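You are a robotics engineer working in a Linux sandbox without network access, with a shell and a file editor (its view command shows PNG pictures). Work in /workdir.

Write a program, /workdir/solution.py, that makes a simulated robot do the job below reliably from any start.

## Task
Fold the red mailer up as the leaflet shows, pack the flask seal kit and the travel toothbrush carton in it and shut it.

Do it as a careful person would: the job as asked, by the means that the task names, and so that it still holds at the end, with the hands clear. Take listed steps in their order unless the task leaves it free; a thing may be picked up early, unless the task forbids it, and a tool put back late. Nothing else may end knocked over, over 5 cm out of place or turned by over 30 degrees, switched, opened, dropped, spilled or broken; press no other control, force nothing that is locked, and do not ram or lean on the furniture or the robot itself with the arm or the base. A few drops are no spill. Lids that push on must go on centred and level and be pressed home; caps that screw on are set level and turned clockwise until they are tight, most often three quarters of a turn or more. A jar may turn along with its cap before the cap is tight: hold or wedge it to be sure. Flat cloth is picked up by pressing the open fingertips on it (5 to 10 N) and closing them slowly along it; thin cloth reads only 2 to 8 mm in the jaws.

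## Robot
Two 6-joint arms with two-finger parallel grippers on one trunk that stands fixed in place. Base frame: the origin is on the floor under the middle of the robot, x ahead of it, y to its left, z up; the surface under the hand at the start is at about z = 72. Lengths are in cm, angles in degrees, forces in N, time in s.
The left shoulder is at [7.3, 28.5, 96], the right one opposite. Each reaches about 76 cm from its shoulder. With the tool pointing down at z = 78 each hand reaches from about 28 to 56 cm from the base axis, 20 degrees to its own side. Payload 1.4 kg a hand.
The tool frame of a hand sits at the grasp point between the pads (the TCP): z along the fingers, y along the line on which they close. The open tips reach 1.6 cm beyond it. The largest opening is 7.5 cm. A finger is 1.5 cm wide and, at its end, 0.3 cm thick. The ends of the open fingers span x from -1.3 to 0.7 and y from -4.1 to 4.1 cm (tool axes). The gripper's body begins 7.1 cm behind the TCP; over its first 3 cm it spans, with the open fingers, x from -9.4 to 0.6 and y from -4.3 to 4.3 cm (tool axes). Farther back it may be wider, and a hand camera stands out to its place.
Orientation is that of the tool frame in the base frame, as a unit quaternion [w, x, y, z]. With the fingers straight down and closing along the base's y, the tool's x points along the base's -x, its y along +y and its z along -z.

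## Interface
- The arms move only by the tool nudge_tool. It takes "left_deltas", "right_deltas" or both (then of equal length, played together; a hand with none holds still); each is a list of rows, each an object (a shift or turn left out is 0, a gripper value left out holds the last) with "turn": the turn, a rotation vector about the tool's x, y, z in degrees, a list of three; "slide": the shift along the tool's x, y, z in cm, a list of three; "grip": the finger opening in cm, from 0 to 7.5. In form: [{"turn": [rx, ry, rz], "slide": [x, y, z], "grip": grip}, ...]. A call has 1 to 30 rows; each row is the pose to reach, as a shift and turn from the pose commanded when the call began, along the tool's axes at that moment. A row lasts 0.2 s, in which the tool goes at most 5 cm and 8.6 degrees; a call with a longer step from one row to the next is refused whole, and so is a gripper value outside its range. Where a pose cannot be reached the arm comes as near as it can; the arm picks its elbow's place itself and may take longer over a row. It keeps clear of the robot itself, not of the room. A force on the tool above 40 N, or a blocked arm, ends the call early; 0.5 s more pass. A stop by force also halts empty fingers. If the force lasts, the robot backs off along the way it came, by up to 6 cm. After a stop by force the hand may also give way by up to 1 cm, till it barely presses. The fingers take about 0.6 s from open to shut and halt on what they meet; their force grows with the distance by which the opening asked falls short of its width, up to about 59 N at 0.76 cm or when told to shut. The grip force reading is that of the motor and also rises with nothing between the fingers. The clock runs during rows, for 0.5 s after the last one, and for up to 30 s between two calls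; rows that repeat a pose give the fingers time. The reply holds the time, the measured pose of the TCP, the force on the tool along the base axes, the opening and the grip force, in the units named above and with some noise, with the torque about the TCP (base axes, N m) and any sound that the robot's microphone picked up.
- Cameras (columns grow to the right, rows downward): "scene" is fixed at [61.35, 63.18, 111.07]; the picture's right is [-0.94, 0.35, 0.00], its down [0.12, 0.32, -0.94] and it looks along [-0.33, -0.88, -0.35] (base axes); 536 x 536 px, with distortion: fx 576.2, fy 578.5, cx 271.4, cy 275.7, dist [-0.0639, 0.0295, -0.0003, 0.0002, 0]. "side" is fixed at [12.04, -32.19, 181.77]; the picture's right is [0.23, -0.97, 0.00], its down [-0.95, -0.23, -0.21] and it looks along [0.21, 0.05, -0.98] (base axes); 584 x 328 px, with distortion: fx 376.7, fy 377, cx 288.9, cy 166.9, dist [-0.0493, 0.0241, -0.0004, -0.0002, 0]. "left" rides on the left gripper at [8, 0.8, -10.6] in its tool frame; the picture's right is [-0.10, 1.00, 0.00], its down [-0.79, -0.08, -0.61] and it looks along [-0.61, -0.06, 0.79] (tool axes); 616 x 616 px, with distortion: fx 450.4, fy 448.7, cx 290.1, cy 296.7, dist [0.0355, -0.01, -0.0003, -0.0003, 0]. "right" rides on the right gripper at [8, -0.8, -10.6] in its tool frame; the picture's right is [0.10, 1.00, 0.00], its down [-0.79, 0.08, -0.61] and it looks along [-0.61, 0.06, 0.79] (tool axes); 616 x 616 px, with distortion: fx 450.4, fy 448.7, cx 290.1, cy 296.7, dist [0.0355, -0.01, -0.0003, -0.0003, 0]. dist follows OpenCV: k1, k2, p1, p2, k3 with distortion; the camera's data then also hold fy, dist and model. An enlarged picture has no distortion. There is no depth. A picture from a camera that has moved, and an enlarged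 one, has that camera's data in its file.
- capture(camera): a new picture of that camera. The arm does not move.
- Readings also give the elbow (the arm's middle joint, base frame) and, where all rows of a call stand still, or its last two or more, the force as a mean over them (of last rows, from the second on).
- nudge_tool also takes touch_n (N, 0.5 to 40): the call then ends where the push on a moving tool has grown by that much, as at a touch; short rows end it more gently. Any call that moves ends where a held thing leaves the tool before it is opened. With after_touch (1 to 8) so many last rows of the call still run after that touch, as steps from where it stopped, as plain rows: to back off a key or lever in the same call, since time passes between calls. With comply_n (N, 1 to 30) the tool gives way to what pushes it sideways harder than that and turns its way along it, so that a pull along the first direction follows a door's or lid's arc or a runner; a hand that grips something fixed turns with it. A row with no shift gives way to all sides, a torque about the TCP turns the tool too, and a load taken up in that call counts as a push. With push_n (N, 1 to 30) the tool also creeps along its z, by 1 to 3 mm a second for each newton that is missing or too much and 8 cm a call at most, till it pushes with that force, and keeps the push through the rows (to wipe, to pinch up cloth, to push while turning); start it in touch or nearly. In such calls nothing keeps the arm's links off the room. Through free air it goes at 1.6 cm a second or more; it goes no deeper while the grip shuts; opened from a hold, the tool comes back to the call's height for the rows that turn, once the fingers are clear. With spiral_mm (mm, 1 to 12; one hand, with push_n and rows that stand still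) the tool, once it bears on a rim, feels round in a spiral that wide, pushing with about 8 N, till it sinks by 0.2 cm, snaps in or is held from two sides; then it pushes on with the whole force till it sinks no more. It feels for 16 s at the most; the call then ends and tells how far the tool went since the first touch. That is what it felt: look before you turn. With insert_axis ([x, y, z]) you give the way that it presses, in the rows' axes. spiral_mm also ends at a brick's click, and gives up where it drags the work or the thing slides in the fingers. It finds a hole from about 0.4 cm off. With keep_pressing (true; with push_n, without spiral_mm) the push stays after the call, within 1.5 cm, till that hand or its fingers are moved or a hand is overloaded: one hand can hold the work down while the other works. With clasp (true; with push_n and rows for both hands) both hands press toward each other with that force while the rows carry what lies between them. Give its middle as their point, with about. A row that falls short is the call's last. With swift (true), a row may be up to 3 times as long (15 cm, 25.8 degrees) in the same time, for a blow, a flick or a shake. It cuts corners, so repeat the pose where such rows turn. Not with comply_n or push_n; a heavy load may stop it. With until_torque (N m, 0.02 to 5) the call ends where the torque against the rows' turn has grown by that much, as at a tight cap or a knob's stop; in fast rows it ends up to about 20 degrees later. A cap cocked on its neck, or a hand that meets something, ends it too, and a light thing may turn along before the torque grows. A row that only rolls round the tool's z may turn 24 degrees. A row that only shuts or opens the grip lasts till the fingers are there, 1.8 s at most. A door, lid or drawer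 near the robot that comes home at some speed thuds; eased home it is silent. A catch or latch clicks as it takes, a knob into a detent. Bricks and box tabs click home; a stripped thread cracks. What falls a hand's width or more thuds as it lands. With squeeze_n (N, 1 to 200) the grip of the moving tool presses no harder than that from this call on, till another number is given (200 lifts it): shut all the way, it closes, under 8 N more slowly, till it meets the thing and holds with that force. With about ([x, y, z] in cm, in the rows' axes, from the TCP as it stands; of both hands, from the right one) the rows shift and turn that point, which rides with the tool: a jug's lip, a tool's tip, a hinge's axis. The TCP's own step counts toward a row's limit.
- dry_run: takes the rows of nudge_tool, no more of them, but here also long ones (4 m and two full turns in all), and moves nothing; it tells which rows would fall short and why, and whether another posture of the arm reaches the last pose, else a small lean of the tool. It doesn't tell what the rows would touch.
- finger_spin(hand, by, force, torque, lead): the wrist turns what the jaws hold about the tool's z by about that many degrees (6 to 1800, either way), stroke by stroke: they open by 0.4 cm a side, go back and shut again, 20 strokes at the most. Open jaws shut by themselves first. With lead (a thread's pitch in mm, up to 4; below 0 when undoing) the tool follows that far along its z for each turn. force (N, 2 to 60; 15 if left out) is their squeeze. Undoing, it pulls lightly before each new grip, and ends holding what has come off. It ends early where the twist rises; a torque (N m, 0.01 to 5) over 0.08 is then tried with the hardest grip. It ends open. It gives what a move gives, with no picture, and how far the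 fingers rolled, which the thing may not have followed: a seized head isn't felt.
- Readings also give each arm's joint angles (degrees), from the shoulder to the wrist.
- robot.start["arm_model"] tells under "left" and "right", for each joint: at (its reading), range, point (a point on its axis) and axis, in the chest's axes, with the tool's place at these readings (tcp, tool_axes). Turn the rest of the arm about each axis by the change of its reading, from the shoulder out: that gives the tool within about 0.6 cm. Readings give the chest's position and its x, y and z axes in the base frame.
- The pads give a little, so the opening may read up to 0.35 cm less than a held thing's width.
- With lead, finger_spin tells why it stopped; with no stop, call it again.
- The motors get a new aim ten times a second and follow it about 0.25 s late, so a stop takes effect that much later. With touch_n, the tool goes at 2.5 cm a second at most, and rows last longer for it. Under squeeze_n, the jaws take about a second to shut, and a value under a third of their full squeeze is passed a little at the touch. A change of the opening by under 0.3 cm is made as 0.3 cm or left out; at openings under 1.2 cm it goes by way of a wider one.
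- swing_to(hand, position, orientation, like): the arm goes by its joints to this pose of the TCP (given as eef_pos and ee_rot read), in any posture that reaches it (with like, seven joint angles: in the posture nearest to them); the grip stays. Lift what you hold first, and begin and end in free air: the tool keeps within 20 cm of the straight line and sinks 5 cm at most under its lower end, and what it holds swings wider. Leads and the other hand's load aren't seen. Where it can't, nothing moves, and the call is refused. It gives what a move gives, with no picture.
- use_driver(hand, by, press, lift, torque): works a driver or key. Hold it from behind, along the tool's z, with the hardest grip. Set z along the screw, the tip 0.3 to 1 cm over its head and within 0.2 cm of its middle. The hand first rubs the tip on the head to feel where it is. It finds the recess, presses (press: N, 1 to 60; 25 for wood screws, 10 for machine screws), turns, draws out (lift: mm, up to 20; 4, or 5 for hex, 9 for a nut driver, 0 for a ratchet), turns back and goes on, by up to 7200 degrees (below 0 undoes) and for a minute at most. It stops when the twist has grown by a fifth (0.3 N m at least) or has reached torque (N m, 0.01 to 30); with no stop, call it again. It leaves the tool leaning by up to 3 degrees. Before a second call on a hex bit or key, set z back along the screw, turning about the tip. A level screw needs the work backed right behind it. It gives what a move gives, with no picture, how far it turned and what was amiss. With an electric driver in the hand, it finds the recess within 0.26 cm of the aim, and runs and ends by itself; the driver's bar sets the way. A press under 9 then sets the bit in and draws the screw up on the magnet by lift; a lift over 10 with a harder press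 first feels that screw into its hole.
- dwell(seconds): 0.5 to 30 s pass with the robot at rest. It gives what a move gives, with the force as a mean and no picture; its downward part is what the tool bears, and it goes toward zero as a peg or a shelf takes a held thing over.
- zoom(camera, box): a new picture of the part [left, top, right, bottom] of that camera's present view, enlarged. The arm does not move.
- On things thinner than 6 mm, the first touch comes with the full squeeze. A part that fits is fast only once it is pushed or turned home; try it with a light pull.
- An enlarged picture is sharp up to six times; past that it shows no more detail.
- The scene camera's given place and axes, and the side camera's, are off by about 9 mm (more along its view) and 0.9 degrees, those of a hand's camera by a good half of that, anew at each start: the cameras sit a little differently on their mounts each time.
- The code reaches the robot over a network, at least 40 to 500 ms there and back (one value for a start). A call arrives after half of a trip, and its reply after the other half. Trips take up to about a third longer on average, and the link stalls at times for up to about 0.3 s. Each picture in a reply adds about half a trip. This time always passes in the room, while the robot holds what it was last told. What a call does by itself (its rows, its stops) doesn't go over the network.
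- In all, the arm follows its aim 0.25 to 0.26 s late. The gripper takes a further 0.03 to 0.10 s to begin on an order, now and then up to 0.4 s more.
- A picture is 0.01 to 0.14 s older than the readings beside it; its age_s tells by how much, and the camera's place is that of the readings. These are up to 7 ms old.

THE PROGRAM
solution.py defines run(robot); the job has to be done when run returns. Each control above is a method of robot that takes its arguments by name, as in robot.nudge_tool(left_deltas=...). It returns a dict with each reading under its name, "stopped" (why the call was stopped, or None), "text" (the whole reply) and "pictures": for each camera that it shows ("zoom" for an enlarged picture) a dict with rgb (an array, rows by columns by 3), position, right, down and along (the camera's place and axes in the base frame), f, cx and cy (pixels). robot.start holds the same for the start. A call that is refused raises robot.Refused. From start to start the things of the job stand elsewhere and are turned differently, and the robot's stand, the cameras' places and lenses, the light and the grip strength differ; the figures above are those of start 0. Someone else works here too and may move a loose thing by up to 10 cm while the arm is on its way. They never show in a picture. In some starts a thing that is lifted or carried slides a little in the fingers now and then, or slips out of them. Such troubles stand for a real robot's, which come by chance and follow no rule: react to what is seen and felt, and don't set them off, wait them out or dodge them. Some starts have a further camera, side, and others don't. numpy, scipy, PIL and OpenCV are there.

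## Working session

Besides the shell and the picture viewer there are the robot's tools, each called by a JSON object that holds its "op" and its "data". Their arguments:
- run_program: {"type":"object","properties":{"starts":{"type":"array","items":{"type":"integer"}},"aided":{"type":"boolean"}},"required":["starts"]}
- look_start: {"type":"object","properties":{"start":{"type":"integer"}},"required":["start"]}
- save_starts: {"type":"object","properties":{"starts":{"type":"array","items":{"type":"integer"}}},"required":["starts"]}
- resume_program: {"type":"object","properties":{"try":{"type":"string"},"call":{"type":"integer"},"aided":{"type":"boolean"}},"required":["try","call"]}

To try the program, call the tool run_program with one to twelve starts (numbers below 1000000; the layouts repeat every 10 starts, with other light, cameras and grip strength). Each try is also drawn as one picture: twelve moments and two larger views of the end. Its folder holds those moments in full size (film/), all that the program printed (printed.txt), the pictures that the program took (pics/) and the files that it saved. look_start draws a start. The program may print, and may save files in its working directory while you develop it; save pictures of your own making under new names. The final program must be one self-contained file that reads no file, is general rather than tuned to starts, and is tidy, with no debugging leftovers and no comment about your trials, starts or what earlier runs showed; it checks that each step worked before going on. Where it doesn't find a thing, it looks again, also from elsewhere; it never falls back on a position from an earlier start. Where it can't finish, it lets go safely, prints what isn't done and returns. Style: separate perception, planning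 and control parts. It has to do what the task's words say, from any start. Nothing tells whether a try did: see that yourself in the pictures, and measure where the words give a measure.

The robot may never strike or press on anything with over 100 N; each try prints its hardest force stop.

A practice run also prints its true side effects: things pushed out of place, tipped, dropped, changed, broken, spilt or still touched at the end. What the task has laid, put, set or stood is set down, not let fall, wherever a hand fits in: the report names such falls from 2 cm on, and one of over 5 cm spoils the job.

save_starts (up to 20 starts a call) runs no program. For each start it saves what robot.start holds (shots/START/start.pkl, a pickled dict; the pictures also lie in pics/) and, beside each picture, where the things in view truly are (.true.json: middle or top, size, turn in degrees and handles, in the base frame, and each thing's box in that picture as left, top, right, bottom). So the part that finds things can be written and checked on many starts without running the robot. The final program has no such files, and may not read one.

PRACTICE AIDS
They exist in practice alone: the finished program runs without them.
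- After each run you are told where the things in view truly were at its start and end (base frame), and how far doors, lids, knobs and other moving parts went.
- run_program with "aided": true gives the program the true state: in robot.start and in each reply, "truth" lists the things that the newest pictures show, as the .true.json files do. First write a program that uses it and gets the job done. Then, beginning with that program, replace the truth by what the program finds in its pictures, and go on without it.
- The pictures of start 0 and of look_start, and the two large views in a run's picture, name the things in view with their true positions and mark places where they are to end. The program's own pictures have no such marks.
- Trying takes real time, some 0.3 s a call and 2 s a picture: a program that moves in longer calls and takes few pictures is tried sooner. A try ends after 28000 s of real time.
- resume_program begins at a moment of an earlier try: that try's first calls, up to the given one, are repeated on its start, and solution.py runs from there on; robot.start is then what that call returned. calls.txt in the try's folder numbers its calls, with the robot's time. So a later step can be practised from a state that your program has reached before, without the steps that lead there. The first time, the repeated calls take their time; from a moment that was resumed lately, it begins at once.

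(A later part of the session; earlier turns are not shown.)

```bash
cd /workdir; ls; ls src dev; wc -l src/* dev/y_* dev/x_*; cat src/a_geom.py src/b_robot.py
```

```text
__pycache__
dev
mont.py
pics
runs
shots
solution.py
src
start0
summ.py
dev:
a1.py
a2.py
a3.py
a4.py
base0.py
cam.py
e1.py
e10.py
e11.py
e12.py
e13.py
e14.py
e2.py
e3.py
e4.py
e5.py
e6.py
e7.py
e8.py
e9.py
geo.py
lg
lib_body.py
lib_box.py
lib_exp.py
lib_fit0.py
lib_geom.py
mk.sh
mk2.sh
mock.py
mock2.py
rect.py
s4.py
t_chk.py
t_dp.py
t_env.py
tools.py
v.py
x_pic.py
x_shim.py
y_drag.py
y_items.py
y_walls.py

src:
a_geom.py
b_robot.py
c_box.py
e_plan.py
f_rig.py
g_moves.py
  114 src/a_geom.py
  188 src/b_robot.py
   93 src/c_box.py
  103 src/e_plan.py
  110 src/f_rig.py
  141 src/g_moves.py
   29 dev/y_drag.py
   36 dev/y_items.py
   59 dev/y_walls.py
   37 dev/x_pic.py
   50 dev/x_shim.py
  960 total
import math
from collections import namedtuple

import cv2
import numpy as np
from scipy.optimize import least_squares
from scipy.spatial.transform import Rotation

TABLE_Z = 72.0
UP = np.array([0.0, 0.0, 1.0])


class Trouble(Exception):
    """A step that could not be done."""


# ===========================================================================
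# Geometry (cm and degrees; poses are 4 x 4 matrices, single or stacked)
# ===========================================================================

def sind(deg):
    return np.sin(np.radians(deg))


def cosd(deg):
    return np.cos(np.radians(deg))


def bearing(x, y):
    return np.degrees(np.arctan2(y, x))


def wrap(deg):
    return (deg + 180.0) % 360.0 - 180.0


def unit(v):
    v = np.asarray(v, float)
    return v / np.linalg.norm(v, axis=-1, keepdims=True)


def rot(axis, deg):
    x, y, z = unit(axis)
    K = np.array([[0, -z, y], [z, 0, -x], [-y, x, 0]])
    a = np.radians(np.asarray(deg, float))[..., None, None]
    return np.eye(3) + np.sin(a) * K + (1 - np.cos(a)) * (K @ K)


def rotvec(R):
    return Rotation.from_matrix(R).as_rotvec(degrees=True)


def from_rotvec(v):
    return Rotation.from_rotvec(np.array(v, float), degrees=True).as_matrix()


def pose(R=np.eye(3), p=(0, 0, 0)):
    R, p = np.asarray(R, float), np.asarray(p, float)
    T = np.zeros(np.broadcast_shapes(R.shape[:-2], p.shape[:-1]) + (4, 4))
    T[..., :3, :3], T[..., :3, 3], T[..., 3, 3] = R, p, 1
    return T


def inv(T):
    R = T[..., :3, :3].swapaxes(-1, -2)
    return pose(R, -(R @ T[..., :3, 3:])[..., 0])


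def apply(T, P):
    P = np.asarray(P, float)
    if P.ndim == 1:
        return T[..., :3, :3] @ P + T[..., :3, 3]
    return P @ T[..., :3, :3].swapaxes(-1, -2) + T[..., None, :3, 3]


def turn_about(point, axis, deg):
    R = rot(axis, deg)
    point = np.asarray(point, float)
    return pose(R, point - R @ point)


def shifted(T, d):
    return pose(T[..., :3, :3], T[..., :3, 3] + np.asarray(d, float))


def on_table(x, y, yaw):
    return pose(rot(UP, yaw), (x, y, TABLE_Z))


def blend(A, B, s, point=(0, 0, 0)):
    """The pose part of the way from A to B, with the given point of it moving in a straight line."""
    R = A[:3, :3] @ from_rotvec(s * rotvec(A[:3, :3].T @ B[:3, :3]))
    return pose(R, (1 - s) * apply(A, point) + s * apply(B, point) - R @ np.asarray(point, float))


def gap(A, B):
    """Distance and angle between two poses."""
    return (float(np.linalg.norm(A[:3, 3] - B[:3, 3])),
            float(np.linalg.norm(rotvec(A[:3, :3].T @ B[:3, :3]))))


def nearest_rotation(M):
    u, _, vt = np.linalg.svd(np.asarray(M, float))
    return u @ vt


def hand(lean_x, lean_y, camera):
    """Tool axes: fingers down with the camera toward a bearing, then the wrist leant toward +x and +y."""
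    return from_rotvec((-lean_y, lean_x, 0)) @ rot(UP, camera) @ np.diag([1.0, -1.0, -1.0])


def placed(R, point, target):
    """The pose with axes R that has its own `point` at `target`."""
    return pose(R, np.asarray(target, float) - R @ np.asarray(point, float))


# ===========================================================================
# The robot: kinematics, the errors of its readings, and its bulk
# ===========================================================================

TIP = np.array([-0.2, 0.0, 1.6])
FULL_OPEN = 7.5
JOINT_STIFFNESS = np.array([80.0, 80.0, 80.0, 13.0, 12.0, 13.0])
JOINT_STICTION = np.array([0.17, 0.42, 0.28, 0.25, 0.28, 0.22])


class Kinematics:
    """One arm: shoulder yaw, three pitches, wrist yaw and roll, from the robot's own description."""

    def __init__(self, model, chest):
        keep = [0, 1, 3, 4, 5, 6]
        self.at = np.array(model['at'], float)[keep]
        self.range = np.array(model['range'], float)[keep]
        self.point = np.array(model['point'], float)[keep] + chest
        self.axis = unit(np.array(model['axis'], float)[keep])
        self.tool = pose(nearest_rotation(np.transpose(model['tool_axes'])), np.add(model['tcp'], chest))
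        T, p, axes = self.chain([0, 0, 90, 0, 90, 0])
        centre = np.array([p[4, 0], p[0, 1], p[5, 2]])
        self.sense = np.sign(axes[0, 2])
        self.wrist = apply(inv(T), centre) * (1, 0, 1)
        self.shoulder = (p[1, 0] - p[0, 0], p[1, 2])
        self.links = (p[2, 2] - p[1, 2], np.linalg.norm(p[3] - p[2]), centre[0] - p[3, 0])
        self.crook = bearing(p[3, 0] - p[2, 0], p[3, 2] - p[2, 2])

    def chain(self, q):
        """Tool pose, and each joint's point and axis, at the joint angles q."""
        q = np.asarray(q, float)
        T = pose(p=np.zeros(q.shape[:-1] + (3,)))
        points, axes = [], []
        for i in range(6):
            points.append(apply(T, self.point[i]))
            axes.append(T[..., :3, :3] @ self.axis[i])
            T = T @ turn_about(self.point[i], self.axis[i], q[..., i] - self.at[i])
        return T @ self.tool, np.stack(points, -2), np.stack(axes, -2)

    def solve(self, T):
        """Joint angles for a tool pose; beyond the arm's length the elbow comes out of its range."""
        upper, fore, last = self.links
        d = apply(T, self.wrist) - self.point[0]
        yaw = bearing(d[..., 0], d[..., 1])
        R = rot(UP, -yaw) @ T[..., :3, :3]
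        x, z = R[..., 0], R[..., 2]
        pitch = bearing(z[..., 0], -z[..., 2])
        out = np.hypot(d[..., 0], d[..., 1]) - self.shoulder[0] - last * cosd(pitch)
        up = d[..., 2] + self.point[0, 2] - self.shoulder[1] + last * sind(pitch)
        c = (out ** 2 + up ** 2 - upper ** 2 - fore ** 2) / (2 * upper * fore)
        bend = np.degrees(np.arccos(np.clip(c, -1, 1)))
        shoulder = 90 - bearing(out, up) - bearing(upper + fore * cosd(bend), fore * sind(bend))
        elbow = bend + self.crook - 100 * np.maximum(c - 1, 0)
        x0 = np.stack([-sind(pitch), 0 * pitch, -cosd(pitch)], -1)
        roll = bearing((x * x0).sum(-1), (x * np.cross(z, x0)).sum(-1))
        swing = np.degrees(np.arcsin(np.clip(-z[..., 1], -1, 1)))
        return np.stack([self.sense * yaw, shoulder, elbow, wrap(pitch - shoulder - elbow + 90),
                         90 + self.sense * swing, self.sense * roll], -1)

    def margin(self, q):
        """Degrees left to the nearest end of a joint; a nearly straight elbow counts as one."""
        low = np.maximum(self.range[:, 0], (-180, -180, self.crook + 12, -180, 12, -180))
        high = np.minimum(self.range[:, 1], (180, 180, 180, 180, 168, 180))
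        return np.minimum(q - low, high - q).min(-1)

    def gravity(self, q):
        """Rough torque of the arm's own weight on each joint (N m)."""
        T, points, axes = self.chain(q)
        torque = np.zeros(np.shape(q))
        for mass, centre, joint in ((1.5, points[..., 1:3, :].mean(-2), 1), (1.0, points[..., 2:4, :].mean(-2), 2),
                                    (0.4, points[..., 4, :], 3), (1.0, apply(T, (-4.3, 0, -10)), 5)):
            moment = (np.cross(centre[..., None, :] - points, -0.0981 * mass * UP) * axes).sum(-1)
            torque[..., :joint + 1] += moment[..., :joint + 1]
        return torque


class Errors:
    """How an arm truly lies against its readings: joint offsets, sag, its base and its camera's mount."""

    SPREAD = np.array([0.8, 0.8, 0.8, 3.5, 2.0, 2.0] + [0.4] * 3 + [0.5] * 3
                      + [0.01, 0.1, 0.1, 0.3, 0.3, 0.3] + [0.4] * 3 + [0.3] * 3)

    def __init__(self, kin, values=None):
        self.kin = kin
        self.values = np.zeros(24) if values is None else np.asarray(values, float)
        v = self.values
        self.offset, self.sag = v[:6], v[12:18]
        self.mount = pose(from_rotvec(v[9:12]), v[6:9])
        R = from_rotvec(v[18:21])
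        self.base = pose(R, v[21:24] + kin.point[0] - R @ kin.point[0])

    def true_joints(self, q):
        return q + self.offset + self.sag * self.kin.gravity(q)

    def true_pose(self, q):
        return self.base @ self.kin.chain(self.true_joints(q))[0]

    def readings(self, T):
        """The joint readings at which the tool truly has the pose T."""
        q = self.kin.solve(inv(self.base) @ T)
        return q - self.offset - self.sag * self.kin.gravity(q - self.offset)


def _finger_balls():
    """Balls [x, y, z, radius] that fill a finger whose pad lies in the plane y = 0."""
    balls = []
    for z, back, thick in ((1.38, -0.9, 0.3), (0.9, -1.3, 0.4), (0.3, -1.8, 0.55), (-0.4, -2.3, 0.75),
                           (-1.3, -3.0, 1.05), (-2.4, -4.0, 1.5), (-3.7, -5.7, 2.1), (-5.6, -9.4, 2.7)):
        r = max(thick / 2, 0.2)
        count = max(2, math.ceil((0.55 - back - 2 * r) / (1.8 * r)) + 1)
        balls += [(x, thick / 2, z, r) for x in np.linspace(back + r, 0.55 - r, count)]
    return np.array(balls)


def _palm_balls():
    balls = [(x, y, -8.5, 1.5) for x in (-8.0, -5.6, -3.2, -0.8) for y in (-2.9, -1.0, 1.0, 2.9)]
    balls += [(-4.3, 0, z, 3.1) for z in (-11.5, -14.0, -16.5, -19.0)]
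    balls += [(x, 0.15 * x, -11.5, 1.0) for x in (0.0, 1.6, 3.2, 4.8, 6.4)]
    return np.array(balls + [(8.6, 1.3, -11.2, 1.9)])


FINGER_BALLS, PALM_BALLS = _finger_balls(), _palm_balls()
FINGERS = 2 * len(FINGER_BALLS)
BALL_RADII = np.r_[FINGER_BALLS[:, 3], FINGER_BALLS[:, 3], PALM_BALLS[:, 3], [3.6] * 7, 3.2, 3.2, 3.0]
BALL_DEPTH = np.r_[FINGER_BALLS[:, 2], FINGER_BALLS[:, 2], np.full(len(BALL_RADII) - FINGERS, -10.0)]


def finger_centres(opening):
    finger = FINGER_BALLS[:, :3] + np.multiply.outer(opening, (0, 0.5, 0))[..., None, :]
    return np.concatenate([finger, finger * (1, -1, 1)], -2)


def resting(R, opening, point, target):
    """The pose with axes R that has `point` over the target and its lowest fingertip at the target's height."""
    T = placed(R, point, target)
    lowest = (apply(T, finger_centres(opening))[:, 2] - BALL_RADII[:FINGERS]).min()
    return shifted(T, (target[2] - lowest) * UP)


class Arm:
    """What is known of one arm: where it is, and what it was last told."""

    def __init__(self, name, start):
        self.name = name
        self.side = 1 if name == 'left' else -1
        self.kin = Kinematics(start['arm_model'][name], np.array(start['chest position'], float))
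        self.errors = Errors(self.kin)
        self.read(start)
        self.forget_aim()

    def read(self, reply):
        w, x, y, z = reply[self.name + '_ee_rot']
        self.raw = pose(Rotation.from_quat((x, y, z, w)).as_matrix(), reply[self.name + '_eef_pos'])
        self.q = self.kin.solve(self.raw)
        self.pose = self.errors.true_pose(self.q)
        self.force = np.array(reply.get(self.name + '_mean force', reply[self.name + '_wrist_force']))
        self.opening = reply[self.name + '_grip_width']

    def forget_aim(self):
        self.sent, self.aim = self.raw, self.pose
        self.push, self.point, self.grip = np.zeros(3), TIP, self.opening
        self.wanted, self.lead = self.q, np.zeros(6)

    def margin(self, T):
        return self.kin.margin(self.errors.readings(T))

    def order(self, T, push):
        """The next pose to ask for, so that the soft, sticky arm gets to the true pose T and exerts `push`."""
        q = self.errors.readings(T)
        self.lead = np.clip(self.lead + 2.5 * (q - self.wanted), -JOINT_STICTION, JOINT_STICTION)
        self.wanted = q
        _, points, axes = self.kin.chain(q + self.errors.offset)
        torque = np.cross(axes, apply(T, self.point) - points) @ push / 100
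        q = q + self.lead + np.degrees(torque / JOINT_STIFFNESS)
        return self.kin.chain(np.clip(q, self.kin.range[:, 0] + 1, self.kin.range[:, 1] - 1))[0]

    def balls(self, T, opening):
        """Centres of the balls that fill the fingers, hand and forearm (radii: BALL_RADII)."""
        _, points, _ = self.kin.chain(self.kin.solve(T))
        elbow, pitch = points[..., 2, :], points[..., 3, :]
        centre = apply(T, self.kin.wrist)
        out = unit(points[..., 4, :] - centre)
        arm = [elbow + s * (pitch - elbow) for s in np.linspace(0, 1, 7)]
        arm += [centre + 5 * out, centre + 8 * out, (pitch + centre + 7 * out) / 2]
        fingers = apply(T, finger_centres(np.broadcast_to(opening, T.shape[:-2])))
        return np.concatenate([fingers, apply(T, PALM_BALLS[:, :3] * (1, self.side, 1)), np.stack(arm, -2)], -2)
```

```bash
cd /workdir; cat src/c_box.py src/e_plan.py src/f_rig.py
```

```text
# ===========================================================================
# The mailer: u runs to its right, v to its back, w up; origin under the base's middle
# ===========================================================================

CARD = 0.26


def _mirror(points):
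    return [(-u, v) for u, v in reversed(points)]


def _panels():
    """name: (parent, point on the crease, crease axis, outline on the flat blank)."""
    notch = [(1.08 * math.cos(a), -11.45 + 1.08 * math.sin(a)) for a in np.linspace(math.pi, 0, 7)]
    corner = [(6.07 + 2.2 * math.cos(a), 25.0 + 2.2 * math.sin(a)) for a in np.linspace(0, math.pi / 2, 5)]
    panels = {
        'base': (None, None, None, [(-9.84, -5.15), (9.84, -5.15), (9.84, 5.15), (-9.84, 5.15)]),
        'front': ('base', (0, -5.15), (-1, 0),
                  [(-9.55, -11.45)] + notch + [(9.55, -11.45), (9.55, -5.15), (-9.55, -5.15)]),
        'back': ('base', (0, 5.15), (1, 0), [(-9.55, 5.15), (9.55, 5.15), (9.55, 11.5), (-9.55, 11.5)]),
        'lid': ('back', (0, 11.5), (1, 0), [(-8.75, 11.5), (8.75, 11.5), (8.75, 21.35), (-8.75, 21.35)]),
        'flap': ('lid', (0, 21.3), (1, 0), [(-8.27, 21.3), (8.27, 21.3)] + corner + _mirror(corner)),
    }
    ear = [(9.5, 5.5), (13.8, 5.5), (14.25, 5.95), (14.25, 9.66), (11.8, 11.11), (9.5, 11.28)]
    sided = {
        'front_ear': ('front', 9.5, [(u, -v) for u, v in reversed(ear)]),
        'back_ear': ('back', 9.5, ear),
        'outer': ('base', 9.84, [(9.84, -5.31), (16.17, -5.31), (16.17, 5.31), (9.84, 5.31)]),
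        'top': ('outer', 16.13, [(16.13, -4.88), (16.8, -4.86), (16.8, 4.86), (16.13, 4.88)]),
        'inner': ('top', 16.8, [(16.8, -4.86), (22.97, -4.56), (22.97, 4.56), (16.8, 4.86)]),
        'wing': ('lid', 8.69, [(8.69, 11.8), (9.63, 11.9), (10.47, 12.23), (11.36, 12.79), (12.45, 13.79),
                               (13.24, 14.72), (14.12, 16.05), (14.12, 18.85), (8.69, 20.9)]),
    }
    for side, s in (('R', 1), ('L', -1)):
        for name, (parent, u, outline) in sided.items():
            parent = parent + side if parent in sided else parent
            panels[name + side] = (parent, (s * u, 0), (0, -s), outline if s > 0 else _mirror(outline))
    return panels


PANELS = _panels()
CREASES = [name for name in PANELS if name != 'base']


def panel_frames(angles):
    """Each panel's map from the flat blank into the box's frame."""
    frames = {'base': np.eye(4)}
    for name in CREASES:
        parent, point, axis, _ = PANELS[name]
        a = angles.get(name, 0.0)
        frames[name] = frames[parent] @ turn_about((*point, CARD / 2), (*axis, 0), a) if a else frames[parent]
    return frames


def _hull(outline):
    """Outward edge normals and offsets of an outline's convex hull."""
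    corners = cv2.convexHull(np.array(outline, np.float32))[:, 0].astype(float)
    normals = unit((np.roll(corners, -1, 0) - corners)[:, ::-1] * (1, -1))
    normals *= np.sign(((corners - corners.mean(0)) * normals).sum(1))[:, None]
    return normals, (normals * corners).sum(1)


HULLS = {name: _hull(panel[3]) for name, panel in PANELS.items()}


class Mailer:
    """Where the mailer lies and how far each crease is bent."""

    def __init__(self, x, y, yaw, angles=None):
        self.x, self.y, self.yaw = float(x), float(y), float(wrap(yaw))
        self.angles = dict(dict.fromkeys(CREASES, 0.0), **(angles or {}))
        self.pose = on_table(x, y, yaw)

    def bent(self, **angles):
        return Mailer(self.x, self.y, self.yaw, dict(self.angles, **angles))

    def at(self, x, y, yaw):
        return Mailer(x, y, yaw, self.angles)

    def frames(self):
        return {name: self.pose @ F for name, F in panel_frames(self.angles).items()}

    def gaps(self, points):
        """Distance of the points from each panel."""
        result = {}
        for name, F in self.frames().items():
            P = apply(inv(F), points)
            normals, offsets = HULLS[name]
            beside = np.maximum((P[..., :2] @ normals.T - offsets).max(-1), 0)
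            result[name] = np.hypot(beside, np.maximum(np.abs(P[..., 2] - CARD / 2) - CARD / 2, 0))
        return result


# ===========================================================================
# Planning: what the arms must keep clear of, and ways through it
# ===========================================================================

Step = namedtuple('Step', 'pose grip push', defaults=(None, None))
Item = namedtuple('Item', 'pose size')


def box_gap(points, centre, size):
    """Distance of points from a box that is square to their axes."""
    return np.linalg.norm(np.maximum(np.abs(points - centre) - np.multiply(size, 0.5), 0), axis=-1)


class Room:
    """The things on the table as last seen."""

    KEEP_OUT = (((0, 0, 75), (28, 104, 24)), ((-4, 0, 110), (20, 44, 60)), ((85, -60, 85), (50, 84, 40)))

    def __init__(self):
        self.mailer = None
        self.items = {}
        self.table_x = 32.0

    def gaps(self, points):
        """Distance of the points from each thing."""
        result = {'table': points[..., 2] - TABLE_Z}
        for i, (centre, size) in enumerate(self.KEEP_OUT):
            result['zone%d' % i] = box_gap(points, centre, size)
        for name, item in self.items.items():
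            result[name] = box_gap(apply(inv(item.pose), points), 0, item.size)
        if self.mailer is not None:
            result.update(self.mailer.gaps(points))
        return result

    def clearance(self, arm, T, opening, other=None, skip=()):
        """The least gap between the arm and anything else, at each of the stacked poses T."""
        centres = arm.balls(T, opening)
        least = (np.min([g for name, g in self.gaps(centres).items() if name not in skip], 0) - BALL_RADII).min(-1)
        if other is not None:
            least = np.minimum(least, arms_gap(centres, other.balls(other.pose, other.opening)) - ARMS_APART)
        return least


ARMS_APART = 1.0


def arms_gap(centres, others):
    a, b = centres[..., COARSE, :], others[..., COARSE, :]
    d = np.linalg.norm(a[..., :, None, :] - b[..., None, :, :], axis=-1)
    return (d - BALL_RADII[COARSE, None] - BALL_RADII[COARSE]).min((-1, -2))


COARSE = np.flatnonzero((BALL_RADII > 0.5) | (BALL_DEPTH > 1))
JOINT_REACH = np.array([0.8, 0.8, 0.7, 0.5, 0.4, 0.2])


def plan_transit(room, arm, other, goal, opening, berth=2.0):
    """Poses that lead the arm to the goal through free air, found by two trees that grow in joint space."""
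    kin = arm.kin
    ends = [kin.solve(arm.aim), kin.solve(goal)]
    end_poses = kin.chain(ends)[0]
    end_gaps = room.clearance(arm, end_poses, opening, other)
    least_margin = min(3.0, arm.margin(end_poses).min() - 0.5)

    def length(a, b):
        return np.abs(a - b) @ JOINT_REACH

    def line(a, b, step):
        return np.linspace(a, b, int(length(a, b) / step) + 2)[1:]

    def free(a, b):
        q = line(a, b, 2.0)
        T = kin.chain(q)[0]
        need = np.min([np.minimum(berth, g - 0.25 + 0.08 * length(q, e)) for g, e in zip(end_gaps, ends)], 0)
        return arm.margin(T).min() >= least_margin and (room.clearance(arm, T, opening, other) >= need).all()

    def search():
        rng = np.random.default_rng(0)
        trees = [[[ends[0]]], [[ends[1]]]]
        for k in range(600):
            mine, theirs = trees[k % 2], trees[1 - k % 2]
            if k < 8:
                target = kin.solve(shifted(end_poses[k % 2], (6, 12, 20, 28)[k // 2] * unit((-(k // 4) / 2, 0, 1))))
            else:
                target = ends[0] + rng.uniform(-0.1, 1.1, 6) * (ends[1] - ends[0]) + rng.normal(0, 22, 6)
            branch = min(mine, key=lambda path: length(path[-1], target))
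            target = branch[-1] + (target - branch[-1]) * min(1, 40 / (length(branch[-1], target) + 1e-6))
            if not free(branch[-1], target):
                continue
            mine.append(branch + [target])
            for far in sorted(theirs, key=lambda path: length(path[-1], target))[:3]:
                if free(target, far[-1]):
                    return (mine[-1] + far[::-1])[::1 - 2 * (k % 2)]
        raise Trouble('no free way for the %s arm' % arm.name)

    path = ends if free(*ends) else search()
    i = 0
    while i < len(path) - 2:
        j = next(j for j in range(len(path) - 1, i, -1) if j == i + 1 or free(path[i], path[j]))
        path, i = path[:i + 1] + path[j:], i + 1
    return list(kin.chain(np.concatenate([line(a, b, 5.0) for a, b in zip(path, path[1:])]))[0][:-1]) + [goal]


# ===========================================================================
# Control
# ===========================================================================

class Rig:
    """Plays true poses on the two soft arms."""

    ROW_TIME = 0.2

    def __init__(self, robot, room):
        self.robot, self.room = robot, room
        self.left, self.right = Arm('left', robot.start), Arm('right', robot.start)
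        self.arms = (self.left, self.right)
        self.adrift = set(self.arms)

    def other(self, arm):
        return self.left if arm is self.right else self.right

    def on_side(self, side):
        return self.right if side > 0 else self.left

    def call(self, control, **arguments):
        try:
            reply = getattr(self.robot, control)(**arguments)
        except self.robot.Refused as refusal:
            raise Trouble('%s was refused: %s' % (control, refusal))
        if 'left_eef_pos' in reply:
            for arm in self.arms:
                arm.read(reply)
        return reply

    def wait(self, seconds):
        self.call('dwell', seconds=seconds)

    def _rows(self, paths, speed, turn):
        """The steps of each arm, cut into rows that the arms play together."""
        rows = {arm: [Step(arm.aim, None, arm.push)] for arm in paths}
        for steps in zip(*paths.values()):
            legs, count = {}, 1
            for arm, step in zip(paths, steps):
                last = rows[arm][-1]
                step = step if isinstance(step, Step) else Step(step)
                step = step._replace(push=last.push if step.push is None else np.asarray(step.push, float))
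                distance, angle = gap(last.pose, step.pose)
                count = max(count, distance / speed / self.ROW_TIME, angle / turn / self.ROW_TIME,
                            np.linalg.norm(step.push - last.push) / 2.5)
                legs[arm] = last, step
            count = math.ceil(count - 1e-6)
            for arm, (last, step) in legs.items():
                rows[arm] += [Step(blend(last.pose, step.pose, s, arm.point), step.grip,
                                   last.push + s * (step.push - last.push)) for s in np.arange(1, count + 1) / count]
        return {arm: steps[1:] for arm, steps in rows.items()}

    def play(self, paths, speed=12.0, turn=30.0, hold=0, **options):
        """Lead one or both arms through their steps; a stop or a row that falls short is trouble."""
        rows = {arm: steps + steps[-1:] * hold for arm, steps in self._rows(paths, speed, turn).items()}
        for first in range(0, len(rows[next(iter(rows))]), 30):
            arguments, orders = dict(options), {}
            for arm, steps in rows.items():
                deltas = arguments[arm.name + '_deltas'] = []
                for step in steps[first:first + 30]:
                    orders[arm] = step, arm.order(step.pose, step.push)
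                    D = inv(arm.sent) @ orders[arm][1]
                    deltas.append({'slide': D[:3, 3].tolist(), 'turn': rotvec(D[:3, :3]).tolist()})
                    if step.grip is not None:
                        deltas[-1]['grip'] = arm.grip = float(np.clip(step.grip, 0, FULL_OPEN))
            reply = self.call('nudge_tool', **arguments)
            for arm, (step, order) in orders.items():
                arm.sent, arm.aim, arm.push = order, step.pose, step.push
            if reply['stopped'] or 'out of reach' in reply['text']:
                for arm in self.arms:
                    arm.forget_aim()
                    self.adrift.add(arm)
                raise Trouble('the move ended early: %s' % (reply['stopped'] or 'out of reach'))

    def move(self, arm, *steps, **options):
        self.play({arm: steps}, **options)

    def settle(self, arm, T, tolerance=0.1, tries=3):
        """Bring the working point to its place in T; returns how far the aim had to lead it."""
        lead = np.zeros(3)
        self.move(arm, T, hold=1)
        for _ in range(tries):
            miss = apply(T, arm.point) - apply(arm.pose, arm.point)
            if np.linalg.norm(miss) < tolerance:
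                break
            lead += 0.8 * miss
            self.move(arm, shifted(T, lead), hold=1)
        return lead

    def _anchor(self, arm):
        """Tell the arm an absolute pose, so that what it was last told is known again."""
        order = arm.order(arm.aim, arm.push)
        x, y, z, w = Rotation.from_matrix(order[:3, :3]).as_quat()
        self.call('swing_to', hand=arm.name, position=order[:3, 3].tolist(), orientation=[w, x, y, z],
                  like=np.insert(arm.q, 2, 0).tolist())
        arm.sent = order
        self.adrift.discard(arm)

    def go(self, arm, goal, grip=None, speed=18.0):
        """Take the hand to a pose through free air."""
        if arm.margin(goal) < 0:
            raise Trouble('a pose is out of the %s arm\'s reach' % arm.name)
        opening = arm.opening if grip is None else max(grip, arm.opening)
        way = plan_transit(self.room, arm, self.other(arm), goal, opening)
        self.move(arm, *[Step(T, grip, (0, 0, 0)) for T in way], speed=speed, turn=36.0)
        if arm in self.adrift:
            self._anchor(arm)
```

```bash
cd /workdir; cat src/g_moves.py dev/x_shim.py dev/y_items.py dev/y_drag.py
```

```text
class Flank:
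    """The mailer's frame for work on its right (+1) or left (-1) side: u runs outward on that side."""

    def __init__(self, box, side):
        self.pose, self.side = box.pose, side
        self.letter = 'R' if side > 0 else 'L'

    def vector(self, u, v, w):
        return self.pose[:3, :3] @ (self.side * u, v, w)

    def point(self, u, v, w):
        return self.pose[:3, 3] + self.vector(u, v, w)

    def axes(self, lean_u, lean_v, camera):
        return self.pose[:3, :3] @ hand(self.side * lean_u, lean_v, 90 + self.side * (camera - 90))

    def tip(self, posture, place, point=TIP):
        return placed(self.axes(*posture), point, self.point(*place))

    def rest(self, posture, place, opening=0.0, point=TIP):
        return resting(self.axes(*posture), opening, point, self.point(*place))


def pad_point(R, opening, outward):
    """The end of the pad of the finger that lies toward `outward`."""
    return TIP + (0, np.sign(R[:, 1] @ outward) * opening / 2, 0)


def swept(angle, radius, offset=0.0):
    """[out, up] from a crease to a point `offset` behind a panel that is bent by the angle."""
    return (radius * cosd(angle) + offset * sind(angle), radius * sind(angle) - offset * cosd(angle))


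def easy_axes(arm, point):
    """Fingers down, the camera toward the arm's shoulder, and the wrist leant that way as far as the reach needs."""
    back = arm.kin.point[0, :2] - point[:2]
    lean = np.interp(np.linalg.norm(back), (45, 64), (0, 32)) * unit(back)
    return hand(*lean, bearing(*back))


Nook = namedtuple('Nook', 'place outward')


def _nook_pairs():
    """Inner corners of the blank's outline that face each other, so that two fingertips can hold it between them."""
    pairs = []
    for s in (1, -1):
        front = Nook(np.array([-14.85 * s, -5.9, 0]), unit((-s, -1, 0)))
        back = Nook(np.array([14.85 * s, 5.9, 0]), unit((s, 1, 0)))
        flap = Nook(np.array([8.9 * s, 21.45, 0]), unit((s, 0.75, 0)))
        notch = Nook(np.array([0, -11.05, 0]), unit((0, -1, 0)))
        for pair in ((front, back), (front, flap), (notch, flap)):
            pairs += [pair, pair[::-1]]
    return pairs


NOOK_PAIRS = _nook_pairs()


def plan_drag(room, arms, goal):
    """Two fingertips in nooks of the flat blank take it toward the goal, as far as they can in one stroke.

    Returns the blank's poses and, for each arm, its nook and its poses.
    """
    box = room.mailer
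    shift, turn = np.subtract(goal[:2], (box.x, box.y)), wrap(goal[2] - box.yaw)
    count = int(max(np.linalg.norm(shift) / 1.5, abs(turn) / 4)) + 2
    way = [box.at(*((box.x, box.y) + min(1.0, 1.8 * s) * shift), box.yaw + s * turn)
           for s in np.linspace(0, 1, count)]
    options = []
    for nooks in NOOK_PAIRS:
        strokes, ease = {}, np.full(count, 25.0)
        for arm, nook in zip(arms, nooks):
            points = np.array([apply(b.pose, nook.place) for b in way])
            poses = np.array([resting(easy_axes(arm, p), 0.0, TIP, p) for p in points])
            strokes[arm] = nook, poses
            ease = np.minimum(ease, np.where(points[:, 0] > room.table_x + 1, arm.margin(poses), 0))
        ease = np.minimum(ease, 2 * arms_gap(*[arm.balls(strokes[arm][1], 0.0) for arm in arms]))
        reached = count if ease.min() > 8 else int((ease > 8).argmin())
        if reached > 1:
            options.append((reached, ease[:reached].min(),
                            {arm: (nook, poses[:reached]) for arm, (nook, poses) in strokes.items()}))
    if not options:
        raise Trouble('the blank lies where the two hands cannot take hold of it')
    reached, _, strokes = max(options, key=lambda option: option[:2])
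    return way[:reached], strokes


def item_grasps(item):
    """Tool poses, in the item's frame, that take it across its width."""
    return [resting(hand(lean, tilt, camera), item.size[1], TIP, (0, 0, 0.35 - item.size[2] / 2))
            for camera in (0, 180) for lean in (0, -15, 15, -30, 30) for tilt in (0, -8, 8)]


def plan_carry(room, arms, start, grasps, goals, opening):
    """The arm, grasp and goal with which a thing is moved most easily; `room` is without that thing."""
    options = []
    for arm in arms:
        for grasp in grasps:
            T = np.array([start] + list(goals)) @ grasp
            ease = np.minimum(arm.margin(T), arm.margin(shifted(T, 5 * UP))).clip(max=25)
            ease = np.minimum(ease, 30 * room.clearance(arm, T, opening, skip=['table']))
            upright = 0.1 * np.degrees(np.arccos(-grasp[2, 2]))
            options += [(min(ease[0], e) - upright - 0.3 * i, arm, grasp, goals[i]) for i, e in enumerate(ease[1:])]
    return max(options, key=lambda option: option[0])


class Crease:
    """A point on a crease that lies on the table, and the way in which its panel sticks out from there."""

    def __init__(self, flank, place, out, camera, tilt=0.0):
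        self.origin, self.out = flank.point(*place, CARD / 2), flank.vector(*out, 0)
        self.along = flank.vector(abs(out[1]), abs(out[0]), 0)
        self._axes = lambda lean: flank.axes(*(lean * np.array(out) + tilt * np.abs(out[::-1])), camera)

    def radial(self, angle):
        return cosd(angle) * self.out + sind(angle) * UP

    def point(self, angle, radius, behind=0.0):
        return self.origin + radius * self.radial(angle) - behind * self.radial(angle + 90)

    def polar(self, point):
        d = point - self.origin
        return bearing(d @ self.out, d[2]), np.hypot(d @ self.out, d[2])

    def tip(self, lean, out, up):
        return placed(self._axes(lean), TIP, self.origin + out * self.out + (up - CARD / 2) * UP)

    def rest(self, lean, out, up, opening=0.0):
        """Like tip, but `up` is the height of the lowest fingertip and `out` that of the outer finger's pad."""
        R = self._axes(lean)
        return resting(R, opening, self.pad(opening), self.origin + out * self.out + (up - CARD / 2) * UP)

    def pad(self, opening):
        return TIP + (0, np.sign(self._axes(0)[:, 1] @ self.out) * opening / 2, 0)

    def behind(self, lean, angle, radius, offset=0.5):
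        """The shut fingers' tip against the outside of the panel."""
        return placed(self._axes(lean), TIP, self.point(angle, radius, offset))

import pickle, json
def log(*a):
    s = ' '.join(str(np.round(x, 2).tolist()) if isinstance(x, (np.ndarray, float, tuple)) else str(x) for x in a)
    with open('log.txt', 'a') as f: f.write(s + '\n')
NAMES = {'front wall':'front','back wall':'back','lid':'lid','tuck flap':'flap'}
for _s,_l in (('left','L'),('right','R')):
    for _a,_b in (('front ear','front_ear'),('back ear','back_ear'),('outer wall','outer'),('wall top','top'),('inner wall','inner'),('lid wing','wing')): NAMES[_s+' '+_a]=_b+_l
class DevRig(Rig):
    def __init__(s, robot, room):
        if 'arm_model' not in robot.start: robot.start['arm_model']=MODEL
        s.n=0; s.truth={}; s.fresh={}; s.shots=[]
        Rig.__init__(s, robot, room)
        for a in s.arms:
            a.errors=Errors(a.kin, CAL[a.name][:24]); a.read(robot.start); a.forget_aim()
    def call(s, control, **kw):
        s.n+=1
        r=Rig.call(s, control, **kw)
        s.fresh={t['name']:t for t in r.get('truth') or []}; s.truth.update(s.fresh)
        for l in r['text'].split('\n'):
            if l and not l.startswith(('t:','left_','right_','chest','taken')) and 'joints allow' not in l and 'times; it has' not in l: log('>>', s.n, l[:300])
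        if r.get('stopped'): log('stopped', r['stopped'])
        return r
    def look(s, cam, P, half):
        pic = Picture(dict(CAMS[cam], rgb=np.zeros(CAMS[cam]['shape'])))
        c = pic.project(np.array(P, float)); r = half * pic.f[0] / np.linalg.norm(pic.pose[:3, 3] - P)
        a = pic.w / pic.h; ry = min(r, pic.h / 2 - 1); rx = ry * a
        c = np.clip(c, [rx, ry], [pic.w - rx, pic.h - ry])
        return s.call('zoom', camera=cam, box=[float(x) for x in (c[0] - rx, c[1] - ry, c[0] + rx, c[1] + ry)])
    def see(s, tag='', cams=('side','scene'), at=(0,3,5), half=20):
        box=s.room.mailer; seen={}
        for c in cams:
            if c in ('left','right'): s.call('capture',camera=c)
            else: s.look(c, apply(box.pose,at), half)
            seen.update(s.fresh)
        ang={NAMES.get(n[11:],n):t['now'] for n,t in seen.items() if 'now' in t and n.startswith('red mailer')}
        x,y,yaw=box.x,box.y,box.yaw
        if 'red mailer' in seen:
            t=seen['red mailer']; x,y=t['centre'][:2]; yaw=t['yaw']
            if t['tilt']: log('   tilt',t['tilt'],t['centre'])
        s.room.mailer=box=Mailer(x,y,yaw,dict(box.angles,**{k:v for k,v in ang.items() if k in PANELS}))
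        log('#%d'%s.n,tag,'box %.1f %.1f %.0f'%(x,y,yaw),' '.join('%s=%.0f'%kv for kv in sorted(ang.items()) if abs(kv[1])>=1))
        return box
    def st(s, a, tag=''):
        B=s.room.mailer.pose
        log('   ',a.name,tag,'at',apply(inv(B)@a.pose,a.point),'aim',apply(inv(B)@a.aim,a.point),'F',a.force@B[:3,:3],'open',a.opening)
    def probe(s,a,T,tag):
        O=a.order(T,np.zeros(3)); D=inv(a.sent)@O
        r=s.robot.dry_run(**{a.name+'_deltas':[dict(slide=D[:3,3].tolist(),turn=rotvec(D[:3,:3]).tolist())]})
        log('probe',tag,[l[:250] for l in r['text'].split('\n') if l and not l.startswith(('t:','left_','right_','chest'))])

ITEMS = {'kit': ('flask seal kit', (7.5, 5.2, 1.8)), 'carton': ('travel toothbrush carton', (12.5, 3.2, 1.8))}
def true_items(rig):
    for k, (n, size) in ITEMS.items():
        if n in rig.truth:
            t = rig.truth[n]; rig.room.items[k] = Item(pose(rot(UP, t['yaw']), t['centre']), np.array(size))
            log('   item', k, t['centre'], t['yaw'], t['tilt'], t.get('size'))
def begin(robot, box=None, items=None):
    room = Room(); rig = DevRig(robot, room)
    rig.truth = {t['name']: t for t in robot.start.get('truth') or []}
    t = rig.truth.get('red mailer')
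    room.mailer = Mailer(*t['centre'][:2], t['yaw']) if t else Mailer(45.6, 6.1, -102.4)
    true_items(rig)
    if box: room.mailer = box
    for k, (x, y, a) in (items or {}).items(): room.items[k] = Item(pose(rot(UP, a), (x, y, 72.9)), np.array(ITEMS[k][1]))
    return rig
def move_item(rig, name, goals):
    item = rig.room.items.pop(name); opening = min(FULL_OPEN, item.size[1] + 2.5)
    ease, arm, grasp, goal = plan_carry(rig.room, rig.arms, item.pose, item_grasps(item), goals, opening)
    log('carry', name, arm.name, ease, goal[:3, 3])
    rig.room.items[name] = item; arm.point = TIP
    T = item.pose @ grasp
    rig.go(arm, shifted(T, 4 * UP), opening)
    lead = rig.settle(arm, shifted(T, 2.2 * UP), 0.2, 2)
    rig.move(arm, shifted(T, lead), hold=1, speed=6)
    rig.move(arm, Step(arm.aim, 0.0), hold=3, squeeze_n=12); log('   held', arm.opening, apply(arm.pose, TIP), apply(T, TIP))
    del rig.room.items[name]
    held = inv(item.pose) @ arm.pose
    rig.move(arm, shifted(arm.aim, 2 * UP))
    G = goal @ held
    rig.go(arm, shifted(G, 2 * UP), speed=12)
    lead = rig.settle(arm, shifted(G, 0.6 * UP), 0.2, 2)
    rig.move(arm, shifted(G, lead - 0.1 * UP), hold=1, speed=5); log('   down', arm.opening, apply(arm.pose, TIP), apply(G, TIP))
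    rig.move(arm, Step(arm.aim, opening), hold=2, squeeze_n=200)
    rig.move(arm, shifted(arm.aim, 4 * UP))
    rig.room.items[name] = Item(goal, item.size)

def drag(rig, goal):
    way, strokes = plan_drag(rig.room, rig.arms, goal)
    log('drag', [tuple(n.place[:2]) for n, _ in strokes.values()])
    def out(arm, box): return box.pose[:3, :3] @ strokes[arm][0].outward
    for arm, (nook, poses) in strokes.items():
        arm.point = TIP
        rig.go(arm, shifted(poses[0], 1.5 * out(arm, way[0]) + 3 * UP), 0.0)
    rig.play({arm: [Step(shifted(poses[0], 1.5 * out(arm, way[0]) + 0.5 * UP)), Step(shifted(poses[0], 1.5 * out(arm, way[0])), None, -1.5 * UP)] for arm, (nook, poses) in strokes.items()}, hold=1, speed=6)
    for a in rig.arms: rig.st(a, 'down')
    paths = {}
    for arm, (nook, poses) in strokes.items():
        points = apply(poses, TIP)
        ahead = unit(np.gradient(points, axis=0) * (1, 1, 0) + 1e-6)
        across = unit(apply(strokes[rig.other(arm)][1], TIP) - points)
        paths[arm] = [Step(T, None, -1.0 * UP + 2 * c + 1.5 * d * (i > 0)) for i, (T, c, d) in enumerate(zip(poses, across, ahead))]
    rig.play(paths, speed=6, hold=2)
    rig.room.mailer = way[-1]
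    for a in rig.arms: rig.st(a, 'end')
    rig.play({arm: [shifted(arm.aim, (apply(arm.aim, TIP) - apply(arm.pose, TIP)) * (1, 1, 0))] for arm in strokes}, speed=4, hold=2)
    for a in rig.arms: rig.st(a, 'end')
    rig.play({arm: [Step(shifted(arm.pose, 1.1 * out(arm, way[-1])), None, (0, 0, 0)), shifted(arm.pose, 1.6 * out(arm, way[-1]) + 4 * UP)] for arm in strokes})
    log('wanted', way[-1].x, way[-1].y, way[-1].yaw); return rig.see('dragged', ('side',))

def drag_to(rig, goal):
    for _ in range(4):
        b = rig.room.mailer
        if abs(wrap(b.yaw - goal[2])) < 5 and abs(b.x - goal[0]) < 2 and abs(b.y - goal[1]) < 3: return
        drag(rig, goal)
```

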